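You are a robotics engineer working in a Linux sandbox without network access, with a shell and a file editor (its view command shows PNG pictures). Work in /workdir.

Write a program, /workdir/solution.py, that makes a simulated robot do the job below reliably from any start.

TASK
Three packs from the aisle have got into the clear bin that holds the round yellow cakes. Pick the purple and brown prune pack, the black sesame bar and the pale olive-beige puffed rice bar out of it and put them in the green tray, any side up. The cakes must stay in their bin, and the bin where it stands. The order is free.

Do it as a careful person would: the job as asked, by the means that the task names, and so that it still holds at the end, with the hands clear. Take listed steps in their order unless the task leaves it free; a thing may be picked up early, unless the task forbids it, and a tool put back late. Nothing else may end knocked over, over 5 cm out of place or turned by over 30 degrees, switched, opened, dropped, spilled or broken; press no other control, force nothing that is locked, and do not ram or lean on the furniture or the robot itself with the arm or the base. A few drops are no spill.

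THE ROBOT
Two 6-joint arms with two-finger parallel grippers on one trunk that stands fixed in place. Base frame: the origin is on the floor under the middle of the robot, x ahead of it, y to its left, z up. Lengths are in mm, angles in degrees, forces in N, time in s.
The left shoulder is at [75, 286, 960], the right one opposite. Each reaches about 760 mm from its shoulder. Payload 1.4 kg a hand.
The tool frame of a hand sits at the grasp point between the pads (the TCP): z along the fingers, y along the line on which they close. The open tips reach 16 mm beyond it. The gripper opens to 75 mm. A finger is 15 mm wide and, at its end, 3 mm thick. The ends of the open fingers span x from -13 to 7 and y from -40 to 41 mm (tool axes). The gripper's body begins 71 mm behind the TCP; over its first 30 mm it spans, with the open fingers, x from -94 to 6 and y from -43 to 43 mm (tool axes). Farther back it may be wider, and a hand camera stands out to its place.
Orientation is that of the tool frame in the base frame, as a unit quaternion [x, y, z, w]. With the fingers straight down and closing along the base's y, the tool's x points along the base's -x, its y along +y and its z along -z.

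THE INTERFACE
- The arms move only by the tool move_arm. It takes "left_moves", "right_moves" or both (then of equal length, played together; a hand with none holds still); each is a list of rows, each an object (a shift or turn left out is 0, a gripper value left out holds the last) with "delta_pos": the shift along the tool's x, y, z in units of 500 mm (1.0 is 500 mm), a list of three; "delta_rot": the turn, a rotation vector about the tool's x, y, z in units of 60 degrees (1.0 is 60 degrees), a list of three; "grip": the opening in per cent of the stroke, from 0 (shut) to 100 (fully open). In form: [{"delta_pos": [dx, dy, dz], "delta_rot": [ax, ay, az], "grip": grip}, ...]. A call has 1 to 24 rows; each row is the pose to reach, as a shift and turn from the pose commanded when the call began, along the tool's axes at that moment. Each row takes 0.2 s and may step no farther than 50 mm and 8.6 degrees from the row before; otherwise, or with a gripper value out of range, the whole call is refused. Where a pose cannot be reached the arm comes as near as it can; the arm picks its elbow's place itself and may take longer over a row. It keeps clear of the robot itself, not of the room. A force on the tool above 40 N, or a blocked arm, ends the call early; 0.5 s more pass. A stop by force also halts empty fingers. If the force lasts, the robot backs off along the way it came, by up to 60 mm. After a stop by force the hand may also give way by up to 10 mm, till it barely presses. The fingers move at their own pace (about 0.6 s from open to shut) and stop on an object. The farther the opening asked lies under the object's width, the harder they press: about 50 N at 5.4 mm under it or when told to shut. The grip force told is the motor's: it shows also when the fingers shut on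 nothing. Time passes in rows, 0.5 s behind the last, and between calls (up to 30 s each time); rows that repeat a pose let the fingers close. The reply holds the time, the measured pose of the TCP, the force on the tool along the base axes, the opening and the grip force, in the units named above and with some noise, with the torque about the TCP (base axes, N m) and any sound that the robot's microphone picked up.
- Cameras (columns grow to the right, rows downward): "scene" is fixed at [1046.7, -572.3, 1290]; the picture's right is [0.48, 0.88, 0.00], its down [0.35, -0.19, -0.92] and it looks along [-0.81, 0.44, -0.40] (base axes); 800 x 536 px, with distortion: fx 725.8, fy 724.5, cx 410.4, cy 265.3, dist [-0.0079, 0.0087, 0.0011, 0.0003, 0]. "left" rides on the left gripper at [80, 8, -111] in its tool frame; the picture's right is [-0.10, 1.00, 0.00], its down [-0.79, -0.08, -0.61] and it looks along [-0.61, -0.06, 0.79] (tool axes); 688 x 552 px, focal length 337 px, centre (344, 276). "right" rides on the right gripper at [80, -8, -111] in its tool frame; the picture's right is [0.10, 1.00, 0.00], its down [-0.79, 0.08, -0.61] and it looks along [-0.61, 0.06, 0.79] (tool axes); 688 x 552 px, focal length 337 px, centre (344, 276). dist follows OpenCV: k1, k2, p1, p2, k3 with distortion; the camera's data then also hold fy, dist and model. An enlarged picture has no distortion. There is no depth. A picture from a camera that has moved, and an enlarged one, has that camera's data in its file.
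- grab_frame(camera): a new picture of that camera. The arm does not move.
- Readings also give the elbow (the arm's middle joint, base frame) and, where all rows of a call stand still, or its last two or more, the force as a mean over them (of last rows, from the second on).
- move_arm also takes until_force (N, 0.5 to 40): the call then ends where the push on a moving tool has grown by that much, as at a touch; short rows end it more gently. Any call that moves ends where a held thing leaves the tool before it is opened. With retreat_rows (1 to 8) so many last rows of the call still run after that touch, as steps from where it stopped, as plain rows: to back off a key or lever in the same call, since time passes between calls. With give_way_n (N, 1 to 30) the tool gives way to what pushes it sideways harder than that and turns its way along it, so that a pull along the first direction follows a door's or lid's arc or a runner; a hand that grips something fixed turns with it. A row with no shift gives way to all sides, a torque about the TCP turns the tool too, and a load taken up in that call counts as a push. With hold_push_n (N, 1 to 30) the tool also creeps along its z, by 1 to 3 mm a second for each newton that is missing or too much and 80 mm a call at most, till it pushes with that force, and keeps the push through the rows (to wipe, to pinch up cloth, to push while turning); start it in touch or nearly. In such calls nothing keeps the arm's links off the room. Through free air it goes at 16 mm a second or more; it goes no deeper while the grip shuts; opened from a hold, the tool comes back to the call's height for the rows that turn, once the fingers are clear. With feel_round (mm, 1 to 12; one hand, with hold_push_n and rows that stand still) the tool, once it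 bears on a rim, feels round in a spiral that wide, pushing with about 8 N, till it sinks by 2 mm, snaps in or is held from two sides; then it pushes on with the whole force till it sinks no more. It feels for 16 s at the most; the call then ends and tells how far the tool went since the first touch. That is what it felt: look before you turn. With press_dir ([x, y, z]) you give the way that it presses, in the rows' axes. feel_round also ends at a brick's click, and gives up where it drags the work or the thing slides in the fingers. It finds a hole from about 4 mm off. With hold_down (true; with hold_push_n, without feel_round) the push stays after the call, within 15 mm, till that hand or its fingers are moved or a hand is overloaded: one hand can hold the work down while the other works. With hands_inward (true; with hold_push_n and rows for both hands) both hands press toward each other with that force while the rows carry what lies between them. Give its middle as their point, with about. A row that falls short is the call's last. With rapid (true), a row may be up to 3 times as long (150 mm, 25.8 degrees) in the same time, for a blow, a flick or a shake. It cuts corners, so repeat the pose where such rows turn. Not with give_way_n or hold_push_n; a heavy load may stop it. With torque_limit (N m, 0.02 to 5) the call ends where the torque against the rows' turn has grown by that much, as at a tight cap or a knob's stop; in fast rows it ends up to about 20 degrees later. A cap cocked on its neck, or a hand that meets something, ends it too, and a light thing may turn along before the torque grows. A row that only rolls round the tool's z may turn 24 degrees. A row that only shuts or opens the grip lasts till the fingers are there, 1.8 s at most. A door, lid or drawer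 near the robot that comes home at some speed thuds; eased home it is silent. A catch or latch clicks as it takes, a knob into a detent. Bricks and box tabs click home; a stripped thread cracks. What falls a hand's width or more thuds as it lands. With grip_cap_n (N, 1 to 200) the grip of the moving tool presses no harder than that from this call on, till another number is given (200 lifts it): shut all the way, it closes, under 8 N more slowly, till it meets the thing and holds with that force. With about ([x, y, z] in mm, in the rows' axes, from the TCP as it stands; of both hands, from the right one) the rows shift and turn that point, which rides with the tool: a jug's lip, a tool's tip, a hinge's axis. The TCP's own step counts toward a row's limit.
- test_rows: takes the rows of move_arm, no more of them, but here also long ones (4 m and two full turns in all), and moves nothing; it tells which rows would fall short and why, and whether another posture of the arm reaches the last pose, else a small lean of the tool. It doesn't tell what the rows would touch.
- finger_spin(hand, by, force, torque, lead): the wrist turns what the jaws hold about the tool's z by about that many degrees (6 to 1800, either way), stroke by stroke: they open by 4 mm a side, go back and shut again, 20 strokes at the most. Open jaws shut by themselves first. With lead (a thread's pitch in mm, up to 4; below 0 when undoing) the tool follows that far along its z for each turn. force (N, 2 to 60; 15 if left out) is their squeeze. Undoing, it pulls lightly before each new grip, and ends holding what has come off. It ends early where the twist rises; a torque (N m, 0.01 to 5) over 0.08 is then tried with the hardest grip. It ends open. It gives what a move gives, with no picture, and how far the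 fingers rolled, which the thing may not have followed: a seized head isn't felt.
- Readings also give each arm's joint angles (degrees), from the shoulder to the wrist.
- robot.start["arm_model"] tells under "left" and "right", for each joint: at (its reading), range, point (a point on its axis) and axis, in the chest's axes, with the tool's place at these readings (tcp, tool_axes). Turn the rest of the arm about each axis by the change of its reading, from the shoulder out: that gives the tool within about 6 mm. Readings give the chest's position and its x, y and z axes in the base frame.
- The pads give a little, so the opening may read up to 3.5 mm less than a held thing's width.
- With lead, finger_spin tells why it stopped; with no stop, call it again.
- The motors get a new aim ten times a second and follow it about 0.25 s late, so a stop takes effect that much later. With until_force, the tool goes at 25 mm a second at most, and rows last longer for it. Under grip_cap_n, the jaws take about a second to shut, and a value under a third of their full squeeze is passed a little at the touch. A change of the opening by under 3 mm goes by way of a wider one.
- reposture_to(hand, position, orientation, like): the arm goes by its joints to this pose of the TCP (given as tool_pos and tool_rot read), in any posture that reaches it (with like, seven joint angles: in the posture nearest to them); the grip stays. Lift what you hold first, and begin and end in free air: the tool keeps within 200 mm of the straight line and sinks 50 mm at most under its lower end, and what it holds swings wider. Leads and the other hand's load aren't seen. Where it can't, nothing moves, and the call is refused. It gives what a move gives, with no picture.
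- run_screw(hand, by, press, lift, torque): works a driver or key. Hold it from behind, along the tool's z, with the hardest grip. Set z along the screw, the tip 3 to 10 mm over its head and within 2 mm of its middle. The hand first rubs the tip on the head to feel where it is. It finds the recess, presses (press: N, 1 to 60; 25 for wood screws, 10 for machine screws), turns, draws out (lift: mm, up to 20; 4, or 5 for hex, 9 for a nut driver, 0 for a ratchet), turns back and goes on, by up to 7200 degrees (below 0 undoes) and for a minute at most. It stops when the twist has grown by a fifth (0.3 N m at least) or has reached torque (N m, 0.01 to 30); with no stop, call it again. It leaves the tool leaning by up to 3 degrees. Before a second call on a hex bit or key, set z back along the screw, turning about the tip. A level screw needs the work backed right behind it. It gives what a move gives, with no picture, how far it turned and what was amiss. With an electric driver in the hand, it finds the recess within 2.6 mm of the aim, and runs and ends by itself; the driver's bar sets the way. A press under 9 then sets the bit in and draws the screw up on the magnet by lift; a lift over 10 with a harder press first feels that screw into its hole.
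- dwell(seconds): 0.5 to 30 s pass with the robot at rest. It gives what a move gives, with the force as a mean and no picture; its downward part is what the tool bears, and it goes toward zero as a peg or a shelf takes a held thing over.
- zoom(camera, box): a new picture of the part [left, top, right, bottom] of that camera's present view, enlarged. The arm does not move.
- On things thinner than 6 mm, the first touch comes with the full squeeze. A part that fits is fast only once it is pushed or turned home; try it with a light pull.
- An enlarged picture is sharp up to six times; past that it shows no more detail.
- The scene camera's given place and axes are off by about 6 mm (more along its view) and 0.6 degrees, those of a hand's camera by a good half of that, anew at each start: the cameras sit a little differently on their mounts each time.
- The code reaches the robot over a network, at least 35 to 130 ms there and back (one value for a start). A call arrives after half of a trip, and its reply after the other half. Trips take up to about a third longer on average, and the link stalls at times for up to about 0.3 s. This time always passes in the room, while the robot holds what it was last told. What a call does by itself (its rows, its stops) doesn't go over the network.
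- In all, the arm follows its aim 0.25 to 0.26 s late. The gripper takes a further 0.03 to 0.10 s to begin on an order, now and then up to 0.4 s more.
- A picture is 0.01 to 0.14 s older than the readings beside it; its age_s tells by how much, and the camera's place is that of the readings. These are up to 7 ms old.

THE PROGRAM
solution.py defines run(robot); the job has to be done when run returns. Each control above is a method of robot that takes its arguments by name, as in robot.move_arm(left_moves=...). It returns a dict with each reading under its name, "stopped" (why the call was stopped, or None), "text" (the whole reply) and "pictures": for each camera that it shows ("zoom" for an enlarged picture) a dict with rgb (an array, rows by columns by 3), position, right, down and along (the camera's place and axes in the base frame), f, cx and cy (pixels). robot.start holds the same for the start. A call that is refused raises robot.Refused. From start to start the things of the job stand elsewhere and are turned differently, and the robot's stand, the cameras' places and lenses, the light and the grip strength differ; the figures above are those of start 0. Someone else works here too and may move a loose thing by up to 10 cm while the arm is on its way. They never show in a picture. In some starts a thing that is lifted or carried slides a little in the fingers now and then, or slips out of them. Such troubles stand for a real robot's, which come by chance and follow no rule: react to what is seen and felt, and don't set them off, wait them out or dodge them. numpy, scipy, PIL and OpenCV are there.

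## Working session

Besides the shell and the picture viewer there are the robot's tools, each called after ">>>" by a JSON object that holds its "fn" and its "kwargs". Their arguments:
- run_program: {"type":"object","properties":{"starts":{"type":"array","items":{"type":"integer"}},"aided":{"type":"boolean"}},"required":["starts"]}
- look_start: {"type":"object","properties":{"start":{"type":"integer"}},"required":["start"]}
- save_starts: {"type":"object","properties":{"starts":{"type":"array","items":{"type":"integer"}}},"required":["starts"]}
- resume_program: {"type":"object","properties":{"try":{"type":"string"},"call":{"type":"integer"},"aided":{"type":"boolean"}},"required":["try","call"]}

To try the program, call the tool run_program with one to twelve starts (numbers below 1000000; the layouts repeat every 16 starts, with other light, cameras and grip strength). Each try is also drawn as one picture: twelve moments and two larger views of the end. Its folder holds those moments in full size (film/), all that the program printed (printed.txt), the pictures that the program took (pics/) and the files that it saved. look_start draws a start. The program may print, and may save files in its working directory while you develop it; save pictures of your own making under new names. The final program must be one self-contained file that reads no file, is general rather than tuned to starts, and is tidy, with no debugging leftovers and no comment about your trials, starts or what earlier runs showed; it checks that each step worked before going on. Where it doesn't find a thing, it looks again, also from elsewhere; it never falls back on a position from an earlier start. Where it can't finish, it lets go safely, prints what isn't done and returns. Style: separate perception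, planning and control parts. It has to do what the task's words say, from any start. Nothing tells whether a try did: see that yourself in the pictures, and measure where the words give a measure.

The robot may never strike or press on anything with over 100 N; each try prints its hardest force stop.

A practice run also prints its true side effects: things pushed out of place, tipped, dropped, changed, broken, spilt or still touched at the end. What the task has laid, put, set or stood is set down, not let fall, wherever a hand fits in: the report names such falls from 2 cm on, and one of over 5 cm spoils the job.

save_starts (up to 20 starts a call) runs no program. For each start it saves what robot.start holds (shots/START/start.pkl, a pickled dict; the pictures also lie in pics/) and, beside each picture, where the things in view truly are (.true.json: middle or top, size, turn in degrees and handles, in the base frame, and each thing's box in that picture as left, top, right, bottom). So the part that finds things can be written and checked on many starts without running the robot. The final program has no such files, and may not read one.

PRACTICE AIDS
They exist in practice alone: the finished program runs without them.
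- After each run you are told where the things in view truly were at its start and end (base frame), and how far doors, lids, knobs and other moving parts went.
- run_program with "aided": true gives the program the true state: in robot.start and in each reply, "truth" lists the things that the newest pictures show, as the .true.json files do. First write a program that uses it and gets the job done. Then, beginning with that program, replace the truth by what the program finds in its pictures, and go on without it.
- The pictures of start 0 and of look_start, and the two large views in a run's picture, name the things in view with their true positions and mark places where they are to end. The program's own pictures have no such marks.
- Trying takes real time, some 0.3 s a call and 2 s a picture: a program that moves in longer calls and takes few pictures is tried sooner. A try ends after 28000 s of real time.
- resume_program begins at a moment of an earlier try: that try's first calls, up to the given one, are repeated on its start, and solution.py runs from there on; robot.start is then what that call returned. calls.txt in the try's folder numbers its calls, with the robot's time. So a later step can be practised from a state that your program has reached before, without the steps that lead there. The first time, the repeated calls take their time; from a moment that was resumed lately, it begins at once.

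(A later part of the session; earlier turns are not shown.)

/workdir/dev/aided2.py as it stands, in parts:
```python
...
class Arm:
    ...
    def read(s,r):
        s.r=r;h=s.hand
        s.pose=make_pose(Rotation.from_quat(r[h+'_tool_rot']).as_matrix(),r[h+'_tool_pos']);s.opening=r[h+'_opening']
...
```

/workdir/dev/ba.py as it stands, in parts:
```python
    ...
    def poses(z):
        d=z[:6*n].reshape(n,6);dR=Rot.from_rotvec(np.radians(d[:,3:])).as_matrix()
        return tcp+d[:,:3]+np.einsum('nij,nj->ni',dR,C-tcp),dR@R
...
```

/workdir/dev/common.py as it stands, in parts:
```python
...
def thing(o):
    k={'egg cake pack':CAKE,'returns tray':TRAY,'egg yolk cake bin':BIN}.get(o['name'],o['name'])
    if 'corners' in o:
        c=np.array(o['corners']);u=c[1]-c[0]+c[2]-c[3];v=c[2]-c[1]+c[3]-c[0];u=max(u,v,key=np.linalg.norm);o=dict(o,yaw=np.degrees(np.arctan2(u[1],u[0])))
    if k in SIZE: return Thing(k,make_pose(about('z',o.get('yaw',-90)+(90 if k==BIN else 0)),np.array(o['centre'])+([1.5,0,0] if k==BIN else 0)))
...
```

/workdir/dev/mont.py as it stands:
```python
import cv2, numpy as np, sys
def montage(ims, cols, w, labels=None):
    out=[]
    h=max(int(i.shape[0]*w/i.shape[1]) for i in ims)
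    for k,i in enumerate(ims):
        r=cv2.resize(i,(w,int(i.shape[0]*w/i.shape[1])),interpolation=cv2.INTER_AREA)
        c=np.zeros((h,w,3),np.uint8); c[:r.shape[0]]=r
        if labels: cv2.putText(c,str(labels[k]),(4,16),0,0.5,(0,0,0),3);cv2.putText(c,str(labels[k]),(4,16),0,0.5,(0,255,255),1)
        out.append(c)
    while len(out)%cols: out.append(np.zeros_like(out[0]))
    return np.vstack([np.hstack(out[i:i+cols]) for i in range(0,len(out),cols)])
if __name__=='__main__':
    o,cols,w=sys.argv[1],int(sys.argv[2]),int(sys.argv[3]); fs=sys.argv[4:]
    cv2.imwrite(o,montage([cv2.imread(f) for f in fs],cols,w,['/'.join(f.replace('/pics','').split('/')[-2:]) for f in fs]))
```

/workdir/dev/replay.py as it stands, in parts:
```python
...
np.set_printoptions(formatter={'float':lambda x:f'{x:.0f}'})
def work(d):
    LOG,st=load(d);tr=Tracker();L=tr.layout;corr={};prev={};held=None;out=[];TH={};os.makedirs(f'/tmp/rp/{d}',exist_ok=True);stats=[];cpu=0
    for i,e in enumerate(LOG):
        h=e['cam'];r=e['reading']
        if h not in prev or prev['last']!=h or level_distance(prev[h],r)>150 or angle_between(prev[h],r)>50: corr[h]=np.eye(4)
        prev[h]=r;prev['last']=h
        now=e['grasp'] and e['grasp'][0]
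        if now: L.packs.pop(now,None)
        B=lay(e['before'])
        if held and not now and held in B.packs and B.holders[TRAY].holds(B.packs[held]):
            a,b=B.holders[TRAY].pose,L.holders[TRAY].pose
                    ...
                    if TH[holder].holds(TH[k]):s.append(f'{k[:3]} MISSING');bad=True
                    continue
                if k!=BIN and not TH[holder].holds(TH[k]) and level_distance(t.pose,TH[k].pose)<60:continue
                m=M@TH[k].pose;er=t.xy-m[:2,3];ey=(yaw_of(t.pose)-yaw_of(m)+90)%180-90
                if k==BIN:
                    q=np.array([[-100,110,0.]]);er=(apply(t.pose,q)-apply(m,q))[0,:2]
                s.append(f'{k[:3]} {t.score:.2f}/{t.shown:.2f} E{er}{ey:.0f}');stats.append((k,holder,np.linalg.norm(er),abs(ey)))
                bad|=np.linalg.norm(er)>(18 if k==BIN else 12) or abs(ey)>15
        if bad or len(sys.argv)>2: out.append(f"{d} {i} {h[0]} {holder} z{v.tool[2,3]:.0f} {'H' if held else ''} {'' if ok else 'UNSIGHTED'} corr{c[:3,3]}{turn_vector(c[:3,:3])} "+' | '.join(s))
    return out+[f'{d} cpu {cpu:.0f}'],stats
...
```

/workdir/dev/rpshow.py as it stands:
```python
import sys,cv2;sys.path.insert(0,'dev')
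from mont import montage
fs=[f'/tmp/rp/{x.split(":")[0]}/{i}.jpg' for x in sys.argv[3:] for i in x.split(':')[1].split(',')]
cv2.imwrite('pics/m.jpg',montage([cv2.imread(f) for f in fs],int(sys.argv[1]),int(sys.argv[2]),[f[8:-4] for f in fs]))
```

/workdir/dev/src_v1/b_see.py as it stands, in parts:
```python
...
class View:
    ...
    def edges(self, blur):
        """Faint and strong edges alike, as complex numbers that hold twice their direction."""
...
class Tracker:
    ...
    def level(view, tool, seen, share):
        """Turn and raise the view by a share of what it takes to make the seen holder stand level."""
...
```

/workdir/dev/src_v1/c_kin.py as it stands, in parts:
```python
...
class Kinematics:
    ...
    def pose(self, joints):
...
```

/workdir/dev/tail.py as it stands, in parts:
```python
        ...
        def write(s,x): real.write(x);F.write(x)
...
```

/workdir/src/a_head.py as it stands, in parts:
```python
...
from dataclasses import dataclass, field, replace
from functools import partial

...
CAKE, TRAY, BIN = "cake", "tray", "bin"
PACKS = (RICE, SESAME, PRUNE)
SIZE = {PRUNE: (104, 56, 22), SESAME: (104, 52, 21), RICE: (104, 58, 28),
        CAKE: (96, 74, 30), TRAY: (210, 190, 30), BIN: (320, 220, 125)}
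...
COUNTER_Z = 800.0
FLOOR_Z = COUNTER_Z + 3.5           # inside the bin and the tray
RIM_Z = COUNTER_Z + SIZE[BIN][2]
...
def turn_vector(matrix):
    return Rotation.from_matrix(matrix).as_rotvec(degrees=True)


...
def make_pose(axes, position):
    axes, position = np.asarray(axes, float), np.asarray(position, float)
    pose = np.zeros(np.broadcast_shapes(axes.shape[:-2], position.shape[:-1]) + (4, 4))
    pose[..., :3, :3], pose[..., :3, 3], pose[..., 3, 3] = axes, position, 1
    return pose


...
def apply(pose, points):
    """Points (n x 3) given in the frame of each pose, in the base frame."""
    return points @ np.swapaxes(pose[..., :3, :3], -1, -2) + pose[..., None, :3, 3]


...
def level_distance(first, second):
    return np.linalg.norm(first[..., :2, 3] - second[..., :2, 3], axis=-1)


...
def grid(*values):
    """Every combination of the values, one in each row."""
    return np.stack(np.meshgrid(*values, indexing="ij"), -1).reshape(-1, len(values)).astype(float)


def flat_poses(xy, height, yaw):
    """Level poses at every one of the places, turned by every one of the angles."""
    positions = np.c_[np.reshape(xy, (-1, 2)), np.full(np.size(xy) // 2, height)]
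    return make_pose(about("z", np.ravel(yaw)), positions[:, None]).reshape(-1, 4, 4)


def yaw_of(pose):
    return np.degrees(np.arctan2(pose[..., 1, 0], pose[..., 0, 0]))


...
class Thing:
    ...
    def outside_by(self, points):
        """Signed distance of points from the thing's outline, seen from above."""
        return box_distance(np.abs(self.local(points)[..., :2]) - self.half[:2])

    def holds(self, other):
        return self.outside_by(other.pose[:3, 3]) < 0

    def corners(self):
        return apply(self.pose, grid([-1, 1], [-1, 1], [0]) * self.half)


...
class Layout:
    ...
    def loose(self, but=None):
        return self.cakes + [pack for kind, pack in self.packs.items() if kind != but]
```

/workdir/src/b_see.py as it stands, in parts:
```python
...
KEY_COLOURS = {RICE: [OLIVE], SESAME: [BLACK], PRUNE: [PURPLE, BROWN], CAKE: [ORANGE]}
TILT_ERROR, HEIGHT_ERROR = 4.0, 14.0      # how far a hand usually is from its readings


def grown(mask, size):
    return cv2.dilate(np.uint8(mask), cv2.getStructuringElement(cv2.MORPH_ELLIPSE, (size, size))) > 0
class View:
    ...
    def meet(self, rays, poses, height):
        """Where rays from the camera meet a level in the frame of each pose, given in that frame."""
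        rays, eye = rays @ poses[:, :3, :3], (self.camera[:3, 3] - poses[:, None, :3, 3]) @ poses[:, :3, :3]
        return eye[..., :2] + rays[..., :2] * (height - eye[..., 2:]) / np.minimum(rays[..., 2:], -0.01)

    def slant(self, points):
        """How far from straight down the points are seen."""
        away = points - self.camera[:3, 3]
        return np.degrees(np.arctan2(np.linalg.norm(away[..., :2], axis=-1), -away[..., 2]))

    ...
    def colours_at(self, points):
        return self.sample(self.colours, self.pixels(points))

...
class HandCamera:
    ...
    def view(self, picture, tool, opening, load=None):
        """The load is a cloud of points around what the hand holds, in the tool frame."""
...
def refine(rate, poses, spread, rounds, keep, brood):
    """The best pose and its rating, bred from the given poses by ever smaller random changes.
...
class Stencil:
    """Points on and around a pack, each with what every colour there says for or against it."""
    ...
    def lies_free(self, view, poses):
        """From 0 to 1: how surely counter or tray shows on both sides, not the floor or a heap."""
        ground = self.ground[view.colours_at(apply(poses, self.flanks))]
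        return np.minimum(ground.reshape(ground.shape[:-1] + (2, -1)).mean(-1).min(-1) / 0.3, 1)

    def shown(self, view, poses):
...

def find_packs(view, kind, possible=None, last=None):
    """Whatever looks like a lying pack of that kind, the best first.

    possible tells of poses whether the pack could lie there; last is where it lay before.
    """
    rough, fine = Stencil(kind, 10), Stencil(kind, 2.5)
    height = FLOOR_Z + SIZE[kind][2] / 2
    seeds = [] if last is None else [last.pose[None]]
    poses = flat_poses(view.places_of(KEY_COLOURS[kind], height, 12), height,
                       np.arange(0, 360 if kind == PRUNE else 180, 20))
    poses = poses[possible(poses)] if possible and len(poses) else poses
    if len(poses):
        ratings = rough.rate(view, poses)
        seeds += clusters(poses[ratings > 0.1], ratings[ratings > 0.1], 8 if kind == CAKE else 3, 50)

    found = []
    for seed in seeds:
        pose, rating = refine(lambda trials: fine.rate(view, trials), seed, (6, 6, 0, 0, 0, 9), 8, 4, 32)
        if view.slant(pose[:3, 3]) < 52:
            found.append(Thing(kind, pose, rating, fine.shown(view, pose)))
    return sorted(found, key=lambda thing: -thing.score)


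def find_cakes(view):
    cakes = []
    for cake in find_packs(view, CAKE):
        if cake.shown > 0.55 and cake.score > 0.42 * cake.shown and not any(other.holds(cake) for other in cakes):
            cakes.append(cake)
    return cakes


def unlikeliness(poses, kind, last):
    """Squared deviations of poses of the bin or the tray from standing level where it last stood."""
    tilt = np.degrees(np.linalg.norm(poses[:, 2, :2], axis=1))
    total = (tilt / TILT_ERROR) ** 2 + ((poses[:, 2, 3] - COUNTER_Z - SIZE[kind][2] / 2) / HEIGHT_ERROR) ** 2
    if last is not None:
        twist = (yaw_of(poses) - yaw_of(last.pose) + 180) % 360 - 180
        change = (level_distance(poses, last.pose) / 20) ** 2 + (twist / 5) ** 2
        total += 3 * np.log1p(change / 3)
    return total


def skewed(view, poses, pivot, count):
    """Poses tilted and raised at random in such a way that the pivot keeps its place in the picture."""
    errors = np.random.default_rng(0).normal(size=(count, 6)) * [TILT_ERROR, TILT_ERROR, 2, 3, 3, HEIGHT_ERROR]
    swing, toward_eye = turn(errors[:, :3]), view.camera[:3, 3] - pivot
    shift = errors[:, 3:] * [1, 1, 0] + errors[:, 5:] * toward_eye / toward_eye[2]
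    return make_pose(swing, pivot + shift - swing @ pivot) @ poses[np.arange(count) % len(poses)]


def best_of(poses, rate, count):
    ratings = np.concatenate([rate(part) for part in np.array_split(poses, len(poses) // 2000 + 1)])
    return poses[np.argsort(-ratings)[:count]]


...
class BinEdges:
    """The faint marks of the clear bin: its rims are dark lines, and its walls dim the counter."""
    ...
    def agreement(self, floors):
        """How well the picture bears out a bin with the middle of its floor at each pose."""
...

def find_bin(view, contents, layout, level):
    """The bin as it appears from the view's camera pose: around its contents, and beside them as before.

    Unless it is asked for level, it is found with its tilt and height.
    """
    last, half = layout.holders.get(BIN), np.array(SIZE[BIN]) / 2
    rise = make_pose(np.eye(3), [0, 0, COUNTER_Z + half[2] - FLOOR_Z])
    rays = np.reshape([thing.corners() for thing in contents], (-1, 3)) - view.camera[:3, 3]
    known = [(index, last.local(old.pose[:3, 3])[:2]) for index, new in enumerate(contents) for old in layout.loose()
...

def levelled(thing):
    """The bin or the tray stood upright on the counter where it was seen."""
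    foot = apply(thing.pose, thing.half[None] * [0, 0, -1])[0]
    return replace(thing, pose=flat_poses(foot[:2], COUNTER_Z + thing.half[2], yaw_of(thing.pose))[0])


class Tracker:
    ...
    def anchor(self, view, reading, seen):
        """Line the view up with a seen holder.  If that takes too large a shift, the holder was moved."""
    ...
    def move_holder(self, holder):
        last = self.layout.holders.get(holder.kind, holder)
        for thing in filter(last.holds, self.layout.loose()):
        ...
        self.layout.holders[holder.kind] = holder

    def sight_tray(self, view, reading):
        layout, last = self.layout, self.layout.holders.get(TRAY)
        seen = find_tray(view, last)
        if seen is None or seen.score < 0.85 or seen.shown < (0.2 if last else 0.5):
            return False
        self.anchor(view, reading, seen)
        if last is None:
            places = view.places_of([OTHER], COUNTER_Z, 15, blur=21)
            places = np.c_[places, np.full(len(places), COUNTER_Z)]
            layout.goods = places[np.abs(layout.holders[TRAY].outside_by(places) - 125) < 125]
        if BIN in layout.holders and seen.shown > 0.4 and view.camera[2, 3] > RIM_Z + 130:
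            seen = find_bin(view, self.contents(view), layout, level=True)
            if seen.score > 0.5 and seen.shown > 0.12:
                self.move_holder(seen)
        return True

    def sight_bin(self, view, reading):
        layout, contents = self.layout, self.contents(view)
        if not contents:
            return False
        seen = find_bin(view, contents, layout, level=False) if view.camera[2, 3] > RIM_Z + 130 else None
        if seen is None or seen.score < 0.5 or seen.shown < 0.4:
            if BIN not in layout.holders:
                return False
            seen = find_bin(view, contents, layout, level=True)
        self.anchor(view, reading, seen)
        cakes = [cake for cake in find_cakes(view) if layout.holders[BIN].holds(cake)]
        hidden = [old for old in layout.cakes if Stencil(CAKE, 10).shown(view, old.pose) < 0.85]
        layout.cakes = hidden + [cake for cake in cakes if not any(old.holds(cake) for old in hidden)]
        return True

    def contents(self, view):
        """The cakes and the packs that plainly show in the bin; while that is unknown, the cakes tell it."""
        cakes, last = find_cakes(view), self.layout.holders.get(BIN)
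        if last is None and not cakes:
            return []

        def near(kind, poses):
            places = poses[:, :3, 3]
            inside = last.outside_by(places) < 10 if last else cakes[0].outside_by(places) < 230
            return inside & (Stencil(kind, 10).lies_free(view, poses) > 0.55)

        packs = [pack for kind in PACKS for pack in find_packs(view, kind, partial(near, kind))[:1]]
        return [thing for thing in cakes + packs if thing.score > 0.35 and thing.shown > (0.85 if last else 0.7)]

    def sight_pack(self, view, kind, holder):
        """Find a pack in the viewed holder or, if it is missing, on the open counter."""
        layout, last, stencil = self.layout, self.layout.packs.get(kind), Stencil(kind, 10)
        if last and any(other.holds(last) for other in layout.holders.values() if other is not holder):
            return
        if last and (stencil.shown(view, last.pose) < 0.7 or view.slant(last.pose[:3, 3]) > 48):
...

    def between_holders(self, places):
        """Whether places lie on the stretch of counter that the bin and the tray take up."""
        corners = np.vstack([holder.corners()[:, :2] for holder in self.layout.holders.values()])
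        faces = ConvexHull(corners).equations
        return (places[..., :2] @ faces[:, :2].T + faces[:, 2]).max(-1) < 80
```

View /workdir/start0/pics/000_scene.png

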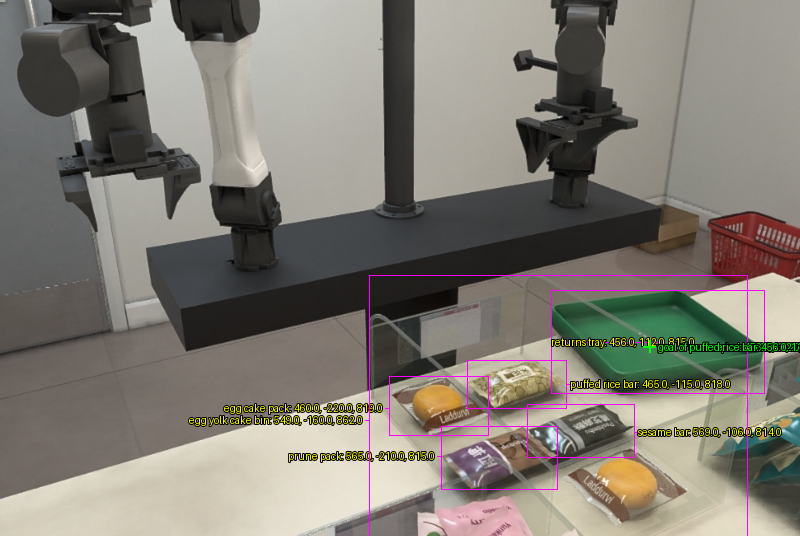

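```bash
cd /workdir && export OMP_NUM_THREADS=1 OPENBLAS_NUM_THREADS=1 && time python3 dev/replay.py 009_start0,009_start3,010_start1,010_start2,010_start12,010_start6
```

```text
009_start0 13 r bin z827   corr[-9 -5 -1][-0 1 -2] ses 0.76/1.00 E[-13 -0]-3 | pru 0.46/0.72 E[-6 4]1
009_start0 cpu 21
009_start3 2 l bin z1006   corr[0 0 -0][0 -0 -0] puf 0.63/0.99 E[50 -42]-2 | ses 0.54/1.00 E[62 -21]-1 | pru MISSING
009_start3 6 l bin z857   corr[11 3 -21][2 3 -1] puf 0.44/1.00 E[1 -4]-0 | ses 0.58/0.91 E[-9 14]-2 | pru 0.75/1.00 E[-1 -4]0
009_start3 7 l bin z815   corr[11 3 -21][2 3 -1] puf 0.44/1.00 E[1 -4]-0 | ses 0.58/0.91 E[-9 14]-2 | pru 0.75/1.00 E[-1 -4]0
009_start3 12 r bin z1000   corr[15 -11 -1][2 1 -1] ses 0.58/0.91 E[-9 14]-2 | pru 0.74/0.97 E[1 7]0
009_start3 13 r bin z912   corr[17 -12 -1][2 1 -2] ses 0.58/0.91 E[-9 14]-2 | pru 0.77/1.00 E[3 6]-1
009_start3 14 r bin z861   corr[16 -11 -1][2 1 -2] ses 0.58/0.91 E[-9 14]-2 | pru 0.75/1.00 E[2 5]-0
009_start3 15 r bin z871   corr[18 -13 -1][2 1 -2] ses 0.58/0.91 E[-9 14]-2 | pru 0.76/1.00 E[2 5]-0
009_start3 16 r bin z827   corr[18 -13 -1][2 1 -2] ses 0.58/0.91 E[-9 14]-2 | pru 0.75/1.00 E[2 2]0
009_start3 21 l bin z1003   corr[0 0 0][-0 0 -0] ses 0.55/1.00 E[-34 -35]16
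009_start3 22 l bin z1001   corr[9 -28 -8][5 -3 5] ses 0.61/1.00 E[-19 -13]2
009_start3 cpu 21
010_start1 7 r tray z995 H  corr[16 -16 -7][-3 1 -1] bin 0.76/0.55 E[-23 1]0
010_start1 8 r tray z926 H  corr[10 -15 -6][-4 -2 -1] bin 0.76/0.55 E[-23 1]0
010_start1 9 r tray z885 H  corr[13 -13 -6][-4 -0 -1] bin 0.76/0.55 E[-23 1]0
010_start1 10 r tray z991   corr[19 -13 -8][-4 2 -0] puf 0.77/1.00 E[1 0]0 | bin 0.76/0.55 E[-22 1]0
010_start1 cpu 16
010_start2 23 l bin z1006  UNSIGHTED corr[0 0 0][0 0 0] puf 0.70/0.87 E[-1 -0]-3
010_start2 24 l bin z920  UNSIGHTED corr[0 0 0][-0 0 -0] puf 0.70/0.87 E[-1 -0]-3
010_start2 25 l bin z909  UNSIGHTED corr[0 0 0][-0 0 -0] puf 0.70/0.87 E[-1 -0]-3
010_start2 26 l bin z891  UNSIGHTED corr[0 0 0][-0 0 -0] puf 0.70/0.87 E[-1 -0]-3
010_start2 27 l bin z992  UNSIGHTED corr[0 0 0][-0 0 -0] puf 0.70/0.87 E[-1 -0]-3
010_start2 45 l tray z994 H  corr[7 -10 2][4 -0 -0] puf 0.74/1.00 E[4 4]-2 | pru MISSING | bin 0.81/0.31 E[-5 -0]0
010_start2 46 l tray z918 H  corr[11 -11 4][5 1 -0] puf 0.74/1.00 E[4 4]-2 | pru MISSING | bin 0.81/0.31 E[-5 -0]0
010_start2 47 l tray z879 H  corr[9 -9 3][4 -0 -1] puf 0.74/1.00 E[4 4]-2 | pru MISSING | bin 0.81/0.31 E[-5 -0]0
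010_start2 50 l tray z1023   corr[-2 -3 3][3 -2 0] puf 0.70/1.00 E[2 -1]-2 | ses 0.63/1.00 E[-0 -3]1 | pru 0.63/1.00 E[5 -14]38 | bin 0.80/0.36 E[-5 -2]1
010_start2 51 l tray z995   corr[11 3 -7][-0 -1 1] puf 0.70/1.00 E[2 -1]-2 | ses 0.63/1.00 E[-0 -3]1 | pru 0.53/0.91 E[-2 -20]11 | bin 0.80/0.36 E[-5 -2]1
010_start2 52 l tray z992  UNSIGHTED corr[11 3 -7][-0 -1 1] puf 0.70/1.00 E[2 -1]-2 | ses 0.63/1.00 E[-0 -3]1 | pru 0.53/0.91 E[-2 -20]11 | bin 0.80/0.36 E[-5 -2]1
010_start2 53 l tray z907   corr[6 -1 1][4 0 -1] puf 0.70/1.00 E[2 -1]-2 | ses 0.63/1.00 E[-0 -3]1 | pru 0.61/1.00 E[-9 -16]13 | bin 0.80/0.36 E[-5 -2]1
010_start2 54 l tray z873   corr[7 -0 2][6 0 -1] puf 0.70/1.00 E[2 -1]-2 | ses 0.63/1.00 E[-0 -3]0 | pru 0.62/1.00 E[-9 -16]10 | bin 0.80/0.36 E[-5 -2]1
010_start2 55 l tray z872   corr[6 -0 3][4 0 -1] puf 0.70/1.00 E[2 -1]-2 | ses 0.63/1.00 E[-0 -3]0 | pru 0.58/1.00 E[-10 -17]12 | bin 0.80/0.36 E[-5 -2]1
010_start2 56 l tray z825   corr[6 -0 3][4 0 -1] puf 0.70/1.00 E[2 -1]-1 | ses 0.63/1.00 E[-0 -3]-0 | pru 0.58/1.00 E[-10 -17]11 | bin 0.80/0.36 E[-5 -1]1
010_start2 57 l tray z1003  UNSIGHTED corr[6 -0 3][4 0 -1] puf 0.70/1.00 E[2 1]1 | ses 0.63/1.00 E[-12 -24]-44 | pru 0.58/1.00 E[-2 -32]23 | bin 0.80/0.36 E[20 10]6
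010_start2 70 l tray z876  UNSIGHTED corr[-10 -7 2][3 2 -2] puf 0.46/0.68 E[2 5]3 | ses 0.43/0.72 E[1 2]-1 | pru 0.47/1.00 E[3 -2]7 | bin 0.93/0.16 E[4 -4]-3
010_start2 72 l tray z1002 H  corr[23 -8 -1][1 1 7] puf 0.68/1.00 E[-1 2]-1 | ses 0.43/0.72 E[-31 -6]3 | bin 0.93/0.16 E[-59 7]-11
010_start2 73 l tray z996 H  corr[23 -20 2][3 -1 6] puf 0.67/0.99 E[2 1]2 | ses 0.65/0.93 E[-5 4]1 | bin 0.93/0.16 E[-59 7]-11
010_start2 74 l tray z917 H  corr[25 -25 1][3 -1 5] puf 0.68/1.00 E[2 1]0 | ses 0.64/0.89 E[0 -0]2 | bin 0.93/0.16 E[-59 7]-11
010_start2 75 l tray z871 H  corr[28 -28 -1][6 0 4] puf 0.65/0.95 E[2 1]0 | ses 0.58/0.83 E[-1 -2]-2 | bin 0.93/0.16 E[-59 7]-11
010_start2 76 l tray z993   corr[25 -29 1][4 0 6] puf 0.68/1.00 E[2 2]-1 | ses 0.74/1.00 E[0 0]-1 | pru 0.37/0.81 E[-2 -3]0 | bin 0.93/0.16 E[-59 10]-11
010_start2 78 l tray z1011   corr[23 -27 -1][4 0 6] puf 0.71/1.00 E[1 2]1 | ses 0.68/1.00 E[0 -0]-1 | pru 0.38/1.00 E[-3 1]7 | bin 0.81/0.71 E[-43 28]-3
010_start2 cpu 32
010_start12 0 l tray z1062   corr[0 0 -0][0 -0 0] ses 0.32/1.00 E[-211 126]-75
010_start12 21 r bin z900   corr[12 -4 -18][-2 3 3] ses 0.70/1.00 E[-7 3]-0 | pru 0.49/0.77 E[-6 14]0
010_start12 22 r bin z852   corr[7 -6 -18][-2 3 3] ses 0.70/1.00 E[-6 -0]3 | pru 0.49/0.77 E[-6 14]0
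010_start12 23 r bin z859   corr[1 -3 -18][-2 3 3] ses 0.72/1.00 E[-9 -1]0 | pru 0.49/0.77 E[-6 14]0
010_start12 24 r bin z811   corr[1 -3 -18][-2 3 3] ses 0.68/1.00 E[-10 3]4 | pru 0.49/0.77 E[-6 14]0
010_start12 31 l tray z870  UNSIGHTED corr[1 -12 5][2 -1 -0] puf 0.68/0.91 E[2 -1]1 | ses 0.54/1.00 E[0 -0]-1 | bin 0.63/0.33 E[-14 3]-1
010_start12 42 r bin z871   corr[18 -1 -3][-2 3 4] pru 0.76/1.00 E[-1 12]-1
010_start12 48 r bin z1051  UNSIGHTED corr[0 0 0][0 0 0] 
010_start12 cpu 20
010_start6 30 r bin z996   corr[-0 -0 0][-0 0 0] puf 0.65/1.00 E[1 0]-4 | pru 0.62/1.00 E[-26 5]-4
010_start6 31 r bin z990   corr[-33 -12 0][-0 0 -0] puf 0.78/1.00 E[-0 -2]-4 | pru 0.74/0.98 E[-13 -5]-5
010_start6 44 r bin z852   corr[-11 37 19][3 -2 2] pru 0.68/1.00 E[-9 27]-1
010_start6 cpu 25
puffed rice bar bin 61 mm [2 4 5] deg [2 3 4]
puffed rice bar tray 116 mm [2 5 6] deg [1 2 5]
sesame bar bin 66 mm [3 16 41] deg [1 3 5]
sesame bar tray 108 mm [3 6 24] deg [2 5 7]
prune pack bin 90 mm [4 11 18] deg [1 2 3]
prune pack tray 65 mm [5 17 20] deg [4 11 20]
bin tray 166 mm [5 10 60] deg [0 2 11]
real	1m24.962s
user	2m23.326s
sys	0m2.735s
```

```bash
cd /workdir && python3 dev/rpshow.py 3 520 009_start3:2,6,21,22 010_start2:23,25 010_start12:0,31,48 010_start6:30,31,44
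```

```text
(no output)
```

View /workdir/pics/m.jpg

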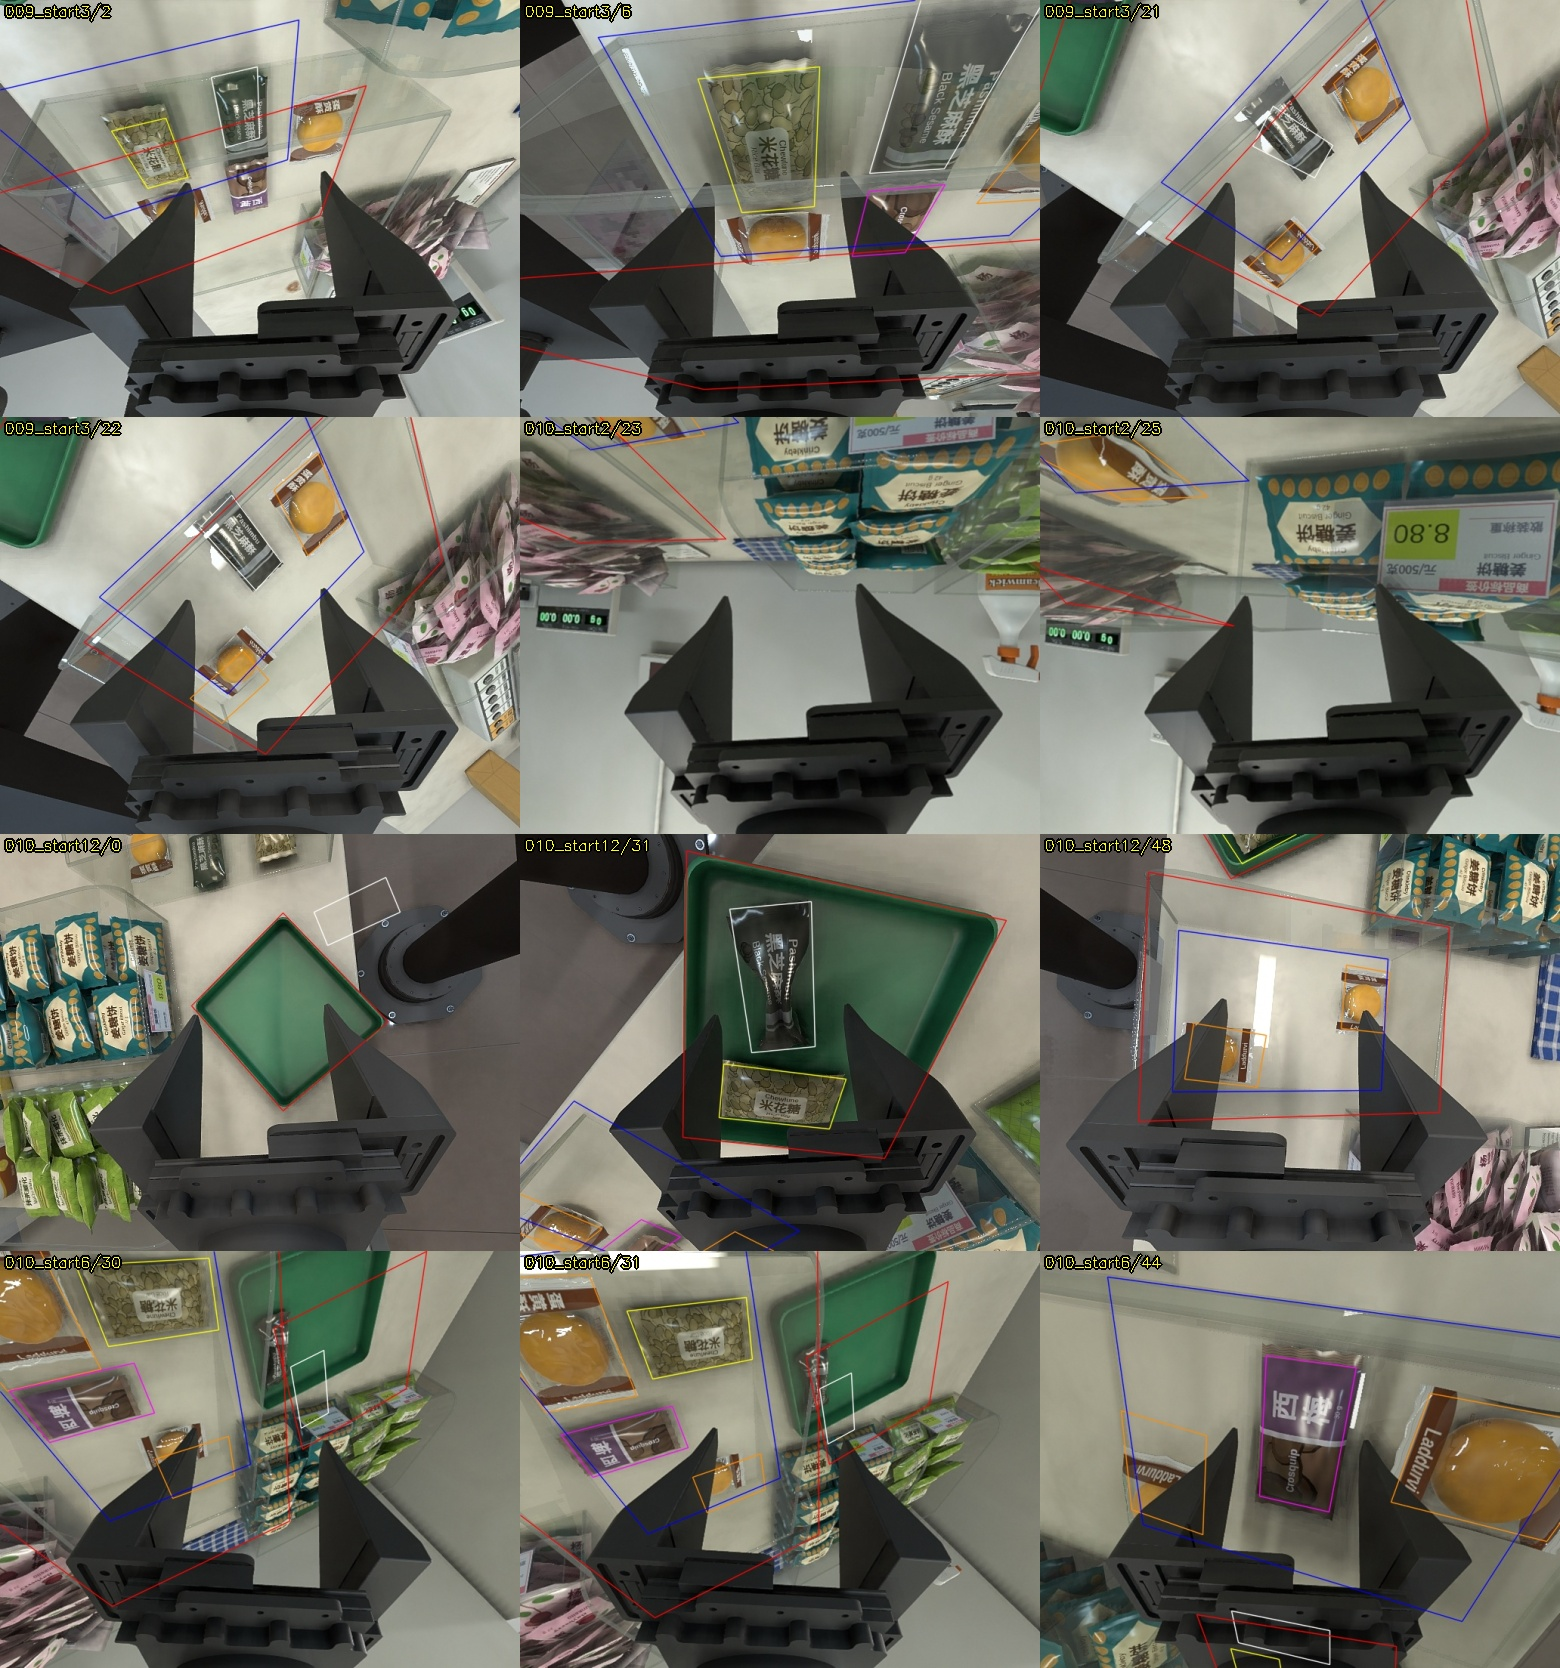

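```bash
cd /workdir && mkdir -p dev/src_v2 && cp src/* dev/src_v2/ && python3 - <<'P'
s=open('src/b_see.py').read()
a=s.index('def find_bin(view');b=s.index('def levelled(')
new='''def fit_bin(view, floors, support, seeds, tries):
    """The bin as it appears from the view's camera pose, sought around level poses of its floor.

    support rates poses of the floor by the bin's contents, at a spacing of the points compared.
    So many of the best poses seed so many tries with a tilt and a height; with no tries it stays level.
    """
    rough, fine = BinEdges(view, 18, 8), BinEdges(view, 8, 5)

    def rate(trials, edges=rough, spacing=10):
        return edges.agreement(trials) + support(trials, spacing) - 0.005 * unlikeliness(trials @ BIN_MIDDLE, BIN)

    floors = best_of(best_of(floors, lambda trials: support(trials, 10), 5000), rate, seeds)
    if tries:
        floors = best_of(skewed(view, floors, floors[:, :3, 3].mean(0), tries), rate, tries // 20)
    spread = (4, 4, 5, 2, 2, 1.2) if tries else (4, 4, 0, 0, 0, 1.2)
    floor, _ = refine(lambda trials: rate(trials, fine, 5), floors, spread, 12, 20, 240 if tries else 60)
    return Thing(BIN, floor @ BIN_MIDDLE, fine.agreement(floor) / max(fine.shown(floor), 0.1), fine.shown(floor))


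def find_bin(view):
    """The clear bin around the cakes and the packs that lie beside them, or None."""
    cakes = find_cakes(view)
    if not cakes:
        return None

    def near(kind, poses):
        return (cakes[0].outside_by(poses[:, :3, 3]) < 230) & (stencil(kind, 10).lies_free(view, poses) > 0.17)

    packs = [pack for kind in PACKS for pack in find_packs(view, kind, partial(near, kind))[:1]]
    contents = cakes + [pack for pack in packs if pack.score > 0.35 and pack.shown > 0.7]
    rays = np.vstack([thing.corners() for thing in contents]) - view.camera[:3, 3]

    def support(floors, _):
        places = view.meet(rays, floors, 12).reshape(len(floors), len(contents), 4, 2)
        return -0.003 * (np.abs(places) - np.array(SIZE[BIN][:2]) / 2).max((2, 3)).clip(0, 25).sum(1)

    steps = np.arange(-130, 131, 10)
    floors = flat_poses(cakes[0].xy + grid(steps, steps), FLOOR_Z, np.arange(-90, 91, 4))
    seen = fit_bin(view, floors, support, 300, 40000)
    return seen if seen.score > 0.5 and seen.shown > 0.4 else None


def find_bin_again(view, layout, reach, level):
    """The bin with its contents as they lay before, within a reach of its known place, or None."""
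    last = layout.holders[BIN]
    floor = last.pose @ np.linalg.inv(BIN_MIDDLE)
    contents = [(thing.kind, np.linalg.inv(floor) @ thing.pose) for thing in filter(last.holds, layout.loose())]

    def likeness(floors, spacing):
        return sum(stencil(kind, spacing).rate(view, floors @ place).clip(0) for kind, place in contents)

    def support(floors, spacing):
        twist = yaw_of(np.linalg.inv(floor) @ floors)
        return WEIGHT * likeness(floors, spacing) - 0.1 * (level_distance(floors, floor) / reach) ** 2 - 0.0003 * twist ** 2

    steps = np.linspace(-reach, reach, 25)
    floors = flat_poses(last.xy + grid(steps, steps), FLOOR_Z, yaw_of(floor) + np.arange(-9, 10, 3))
    seen = fit_bin(view, floors, support, 30, 0 if level else 10000)
    floor = seen.pose @ np.linalg.inv(BIN_MIDDLE)
    shown = sum(stencil(kind, 10).shown(view, floor @ place) for kind, place in contents)
    DEBUG.append((round(seen.score,2), round(seen.shown,2), round(likeness(floor, 5),2), round(shown,2)))
    by_contents, by_walls = likeness(floor, 5) > 0.1 + 0.25 * shown, seen.score > 0.5 and seen.shown > 0.12
    return seen if by_contents or by_walls and shown < 1 else None


'''
s=s[:a]+new+s[b:]
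s=s.replace('''def unlikeliness(poses, kind, last):''','''def unlikeliness(poses, kind, last=None):''')
s=s.replace('''TILT_ERROR, HEIGHT_ERROR = 4.0, 14.0      # how far a hand usually is from its readings
''','''TILT_ERROR, HEIGHT_ERROR = 4.0, 14.0      # how far a hand usually is from its readings
BIN_MIDDLE = make_pose(np.eye(3), [0, 0, COUNTER_Z + SIZE[BIN][2] / 2 - FLOOR_Z])      # from its floor
WEIGHT, DEBUG, HIGH = 0.4, [], 130
''')
s=s.replace('''        """From 0 to 1: how surely counter or tray shows on both sides, not the floor or a heap."""
        ground = self.ground[view.colours_at(apply(poses, self.flanks))]
        return np.minimum(ground.reshape(ground.shape[:-1] + (2, -1)).mean(-1).min(-1) / 0.3, 1)
''','''        """From 0 to 1: how much counter or tray shows on both sides, not the floor or a heap."""
        ground = self.ground[view.colours_at(apply(poses, self.flanks))]
        return ground.reshape(ground.shape[:-1] + (2, -1)).mean(-1).min(-1)
''')
s=s.replace('''def find_packs(view, kind''','''stencil = cache(Stencil)


def find_packs(view, kind''',1)
s=s.replace('rough, fine = Stencil(kind, 10), Stencil(kind, 2.5)','rough, fine = stencil(kind, 10), stencil(kind, 2.5)')
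a=s.index('        if BIN in layout.holders and seen.shown > 0.4');b=s.index('    def between_holders')
s=s[:a]+'''        if BIN in layout.holders and seen.shown > 0.4 and view.camera[2, 3] > RIM_Z + 130:
            self.move_holder(find_bin_again(view, layout, 60, level=True) or layout.holders[BIN])
        return True

    def sight_bin(self, view, reading):
        layout, low = self.layout, view.camera[2, 3] < RIM_Z + HIGH
        seen = find_bin_again(view, layout, 36 if low else 96, level=low) if BIN in layout.holders else find_bin(view)
        if seen is None:
            return False
        self.anchor(view, reading, seen)
        cakes = [cake for cake in find_cakes(view) if layout.holders[BIN].holds(cake)]
        hidden = [old for old in layout.cakes if stencil(CAKE, 10).shown(view, old.pose) < 0.85]
        layout.cakes = hidden + [cake for cake in cakes if not any(old.holds(cake) for old in hidden)]
        return True

    def sight_pack(self, view, kind, holder):
        """Find a pack in the viewed holder or, if it is missing, on the open counter."""
        layout, last, rough = self.layout, self.layout.packs.get(kind), stencil(kind, 10)
        if last and any(other.holds(last) for other in layout.holders.values() if other is not holder):
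            return
        if last and (rough.shown(view, last.pose) < 0.7 or view.slant(last.pose[:3, 3]) > 48):
            return

        def inside(poses):
            return holder.outside_by(poses[..., :3, 3]) < (0 if holder.kind == TRAY else -15)

        def on_counter(poses):
            return self.between_holders(poses[..., :3, 3]) & (rough.lies_free(view, poses) > 0.55)

        def credit(pack):
            if last and level_distance(pack.pose, last.pose) < 30:
                return pack.score + 0.1
            if inside(pack.pose):
                return pack.score * (1 if holder.kind == TRAY else min(0.5 + rough.lies_free(view, pack.pose) / 0.6, 1))
            return 0.6 * pack.score * (pack.shown > 0.85 and on_counter(pack.pose))

        for possible in (inside, on_counter):
            pack = max(find_packs(view, kind, possible, last), key=credit, default=None)
            if pack and credit(pack) > 0.22:
                layout.packs[kind] = pack
                return
        layout.packs.pop(kind, None)

'''+s[b:]
open('src/b_see.py','w').write(s)
s=open('src/a_head.py').read().replace('from functools import partial','from functools import cache, partial');open('src/a_head.py','w').write(s)
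s=open('dev/replay.py').read()
s=s.replace("""{turn_vector(c[:3,:3])} "+' | '.join(s))""","""{turn_vector(c[:3,:3])} "+' | '.join(s)+' '+str([[float(y) for y in x] for x in globals().get('DEBUG',[])]))
        globals().get('DEBUG',[]).clear()""")
s=s.replace("def work(d):","exec(os.environ.get('SET',''))\ndef work(d):")
s=s.replace("    for i,e in enumerate(LOG):","    for i,e in enumerate(LOG[:23] if d=='010_start2' else LOG):")
open('dev/replay.py','w').write(s)
P
export OMP_NUM_THREADS=1 OPENBLAS_NUM_THREADS=1 && time python3 dev/replay.py 009_start0,009_start3,010_start1,010_start2,010_start12,010_start6
```

```text
009_start0 9 r tray z998   corr[2 -16 -8][-3 -0 -1] puf 0.72/1.00 E[-0 2]-2 | bin 0.45/0.25 E[-24 5]-1 [[0.45, 0.25, 0.39, 0.65]]
009_start0 cpu 22
009_start3 6 l bin z864   corr[14 -7 -14][3 5 -0] puf 0.48/1.00 E[10 -7]-1 | ses 0.58/0.92 E[1 15]1 | pru 0.74/1.00 E[5 8]1 [[0.61, 0.29, 1.19, 2.5]]
009_start3 7 l bin z822   corr[14 -7 -14][3 5 -0] puf 0.48/1.00 E[10 -7]-1 | ses 0.58/0.92 E[1 15]1 | pru 0.74/1.00 E[5 8]1 []
009_start3 13 r bin z914   corr[8 -10 0][4 -0 -0] ses 0.65/1.00 E[9 -20]-86 | pru 0.78/1.00 E[-1 13]2 [[0.31, 0.48, 1.97, 3.02]]
009_start3 14 r bin z863   corr[11 -2 0][4 0 2] ses 0.65/1.00 E[9 -20]-86 | pru 0.76/1.00 E[1 16]4 [[0.28, 0.29, 2.14, 2.88]]
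009_start3 15 r bin z873   corr[12 -8 0][4 -0 -0] ses 0.77/0.91 E[9 -17]-82 | pru 0.76/1.00 E[1 13]3 [[0.25, 0.29, 2.31, 3.05]]
009_start3 16 r bin z829   corr[12 -8 0][4 -0 -0] ses 0.77/0.91 E[9 -17]-82 | pru 0.75/1.00 E[1 10]2 []
009_start3 20 r tray z991   corr[11 -20 -11][-0 2 -0] puf 0.65/0.95 E[-1 1]-2 | pru 0.50/1.00 E[-6 2]-0 | bin 0.25/0.28 E[-3 36]2 [[0.25, 0.28, 0.42, 0.8]]
009_start3 23 l bin z981   corr[8 2 -35][-2 4 -3] ses 0.66/1.00 E[-1 14]0 [[0.46, 0.68, 2.22, 2.89]]
009_start3 27 l tray z991 H  corr[-1 -4 -4][0 4 -0] puf 0.70/1.00 E[-1 1]3 | pru 0.50/1.00 E[-6 2]-0 | bin 0.80/0.18 E[-3 -39]-1 [[0.8, 0.18, 0.0, 0.0]]
009_start3 28 l tray z913 H  corr[5 -1 -8][0 5 -0] puf 0.65/0.92 E[0 -2]2 | pru 0.50/1.00 E[-6 2]-0 | bin 0.80/0.18 E[-3 -39]-1 []
009_start3 29 l tray z871 H  corr[8 -2 -11][0 7 -1] puf 0.63/0.93 E[-1 -3]-1 | pru 0.50/1.00 E[-6 2]-0 | bin 0.80/0.18 E[-3 -39]-1 []
009_start3 cpu 17
010_start1 cpu 16
010_start2 cpu 11
010_start12 6 r tray z989 H  corr[13 -18 -5][-5 1 3] bin 0.60/0.18 E[-26 4]-1 [[0.6, 0.18, 0.25, 0.5]]
010_start12 7 r tray z928 H  corr[10 -18 -5][-5 1 3] bin 0.60/0.18 E[-26 4]-1 []
010_start12 8 r tray z881 H  corr[9 -17 -5][-5 1 3] bin 0.60/0.18 E[-26 4]-1 []
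010_start12 9 r tray z995   corr[9 -14 -6][-5 1 3] puf 0.73/1.00 E[-1 -1]1 | bin 0.76/0.12 E[-27 3]-0 [[0.76, 0.12, 0.01, 0.17]]
010_start12 10 l tray z1011   corr[-4 2 7][2 -1 1] puf 0.73/0.99 E[1 -1]0 | bin 0.34/0.30 E[-1 -24]2 [[0.34, 0.3, 1.83, 2.82]]
010_start12 11 l tray z908   corr[1 -3 5][2 -1 -0] puf 0.71/1.00 E[1 -1]1 | bin 0.34/0.30 E[-1 -24]2 []
010_start12 12 l tray z866   corr[2 -3 5][1 -1 -1] puf 0.67/1.00 E[1 0]0 | bin 0.34/0.30 E[-1 -24]2 []
010_start12 13 l tray z864   corr[2 -5 5][2 -0 -1] puf 0.67/1.00 E[2 1]-2 | bin 0.34/0.30 E[-1 -24]2 []
010_start12 14 l tray z826   corr[2 -5 5][2 -0 -1] puf 0.54/1.00 E[2 0]-4 | bin 0.34/0.30 E[-1 -24]2 []
010_start12 15 l tray z1002 H  corr[1 -3 9][1 -2 0] bin 0.15/0.37 E[1 -18]-0 [[0.15, 0.37, 2.91, 3.94]]
010_start12 16 l tray z916 H  corr[3 -3 10][0 -2 0] bin 0.15/0.37 E[1 -18]-0 []
010_start12 17 l tray z873 H  corr[3 -5 8][1 -1 -0] bin 0.15/0.37 E[1 -18]-0 []
010_start12 21 r bin z899   corr[20 -8 -19][-3 6 2] ses 0.69/1.00 E[2 2]-2 | pru 0.49/0.79 E[0 16]1 [[0.56, 0.36, 1.36, 2.31]]
010_start12 22 r bin z851   corr[15 -10 -19][-3 6 2] ses 0.70/1.00 E[5 0]6 | pru 0.49/0.79 E[0 16]1 [[0.55, 0.21, 1.22, 1.99]]
010_start12 23 r bin z858   corr[12 -6 -19][-3 6 2] ses 0.72/1.00 E[3 2]0 | pru 0.49/0.79 E[0 16]1 [[0.43, 0.24, 1.3, 2.09]]
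010_start12 24 r bin z809   corr[12 -6 -19][-3 6 2] ses 0.67/1.00 E[6 3]6 | pru 0.49/0.79 E[0 16]1 []
010_start12 31 l tray z870  UNSIGHTED corr[1 -12 5][2 -1 -0] puf 0.68/0.91 E[2 -1]1 | ses 0.54/1.00 E[0 -0]-1 | bin 0.56/0.32 E[-3 -5]-1 []
010_start12 33 l tray z1004 H  corr[-9 -3 7][1 -1 1] puf 0.53/0.69 E[1 -1]-2 | bin 0.40/0.35 E[-0 -39]1 [[0.4, 0.35, 0.53, 1.0]]
010_start12 34 l tray z916 H  corr[-2 -12 7][2 -0 0] puf 0.53/0.69 E[1 -1]-2 | bin 0.40/0.35 E[-0 -39]1 []
010_start12 35 l tray z871 H  corr[-2 -14 7][3 -1 -0] puf 0.53/0.69 E[1 -1]-2 | bin 0.40/0.35 E[-0 -39]1 []
010_start12 cpu 22
010_start6 cpu 27
puffed rice bar bin 51 mm [4 7 12] deg [1 3 4]
puffed rice bar tray 77 mm [2 4 6] deg [1 2 5]
sesame bar bin 66 mm [3 13 21] deg [1 5 85]
sesame bar tray 68 mm [2 5 7] deg [2 5 6]
prune pack bin 91 mm [4 10 16] deg [1 3 5]
prune pack tray 30 mm [5 7 10] deg [3 5 9]
bin tray 124 mm [5 24 39] deg [1 2 3]
real	1m6.341s
user	2m2.137s
sys	0m1.751s
```

```bash
cd /workdir && python3 dev/rpshow.py 3 520 009_start3:1,12,13,20,23,27 010_start12:10,15,33
```

```text
(no output)
```

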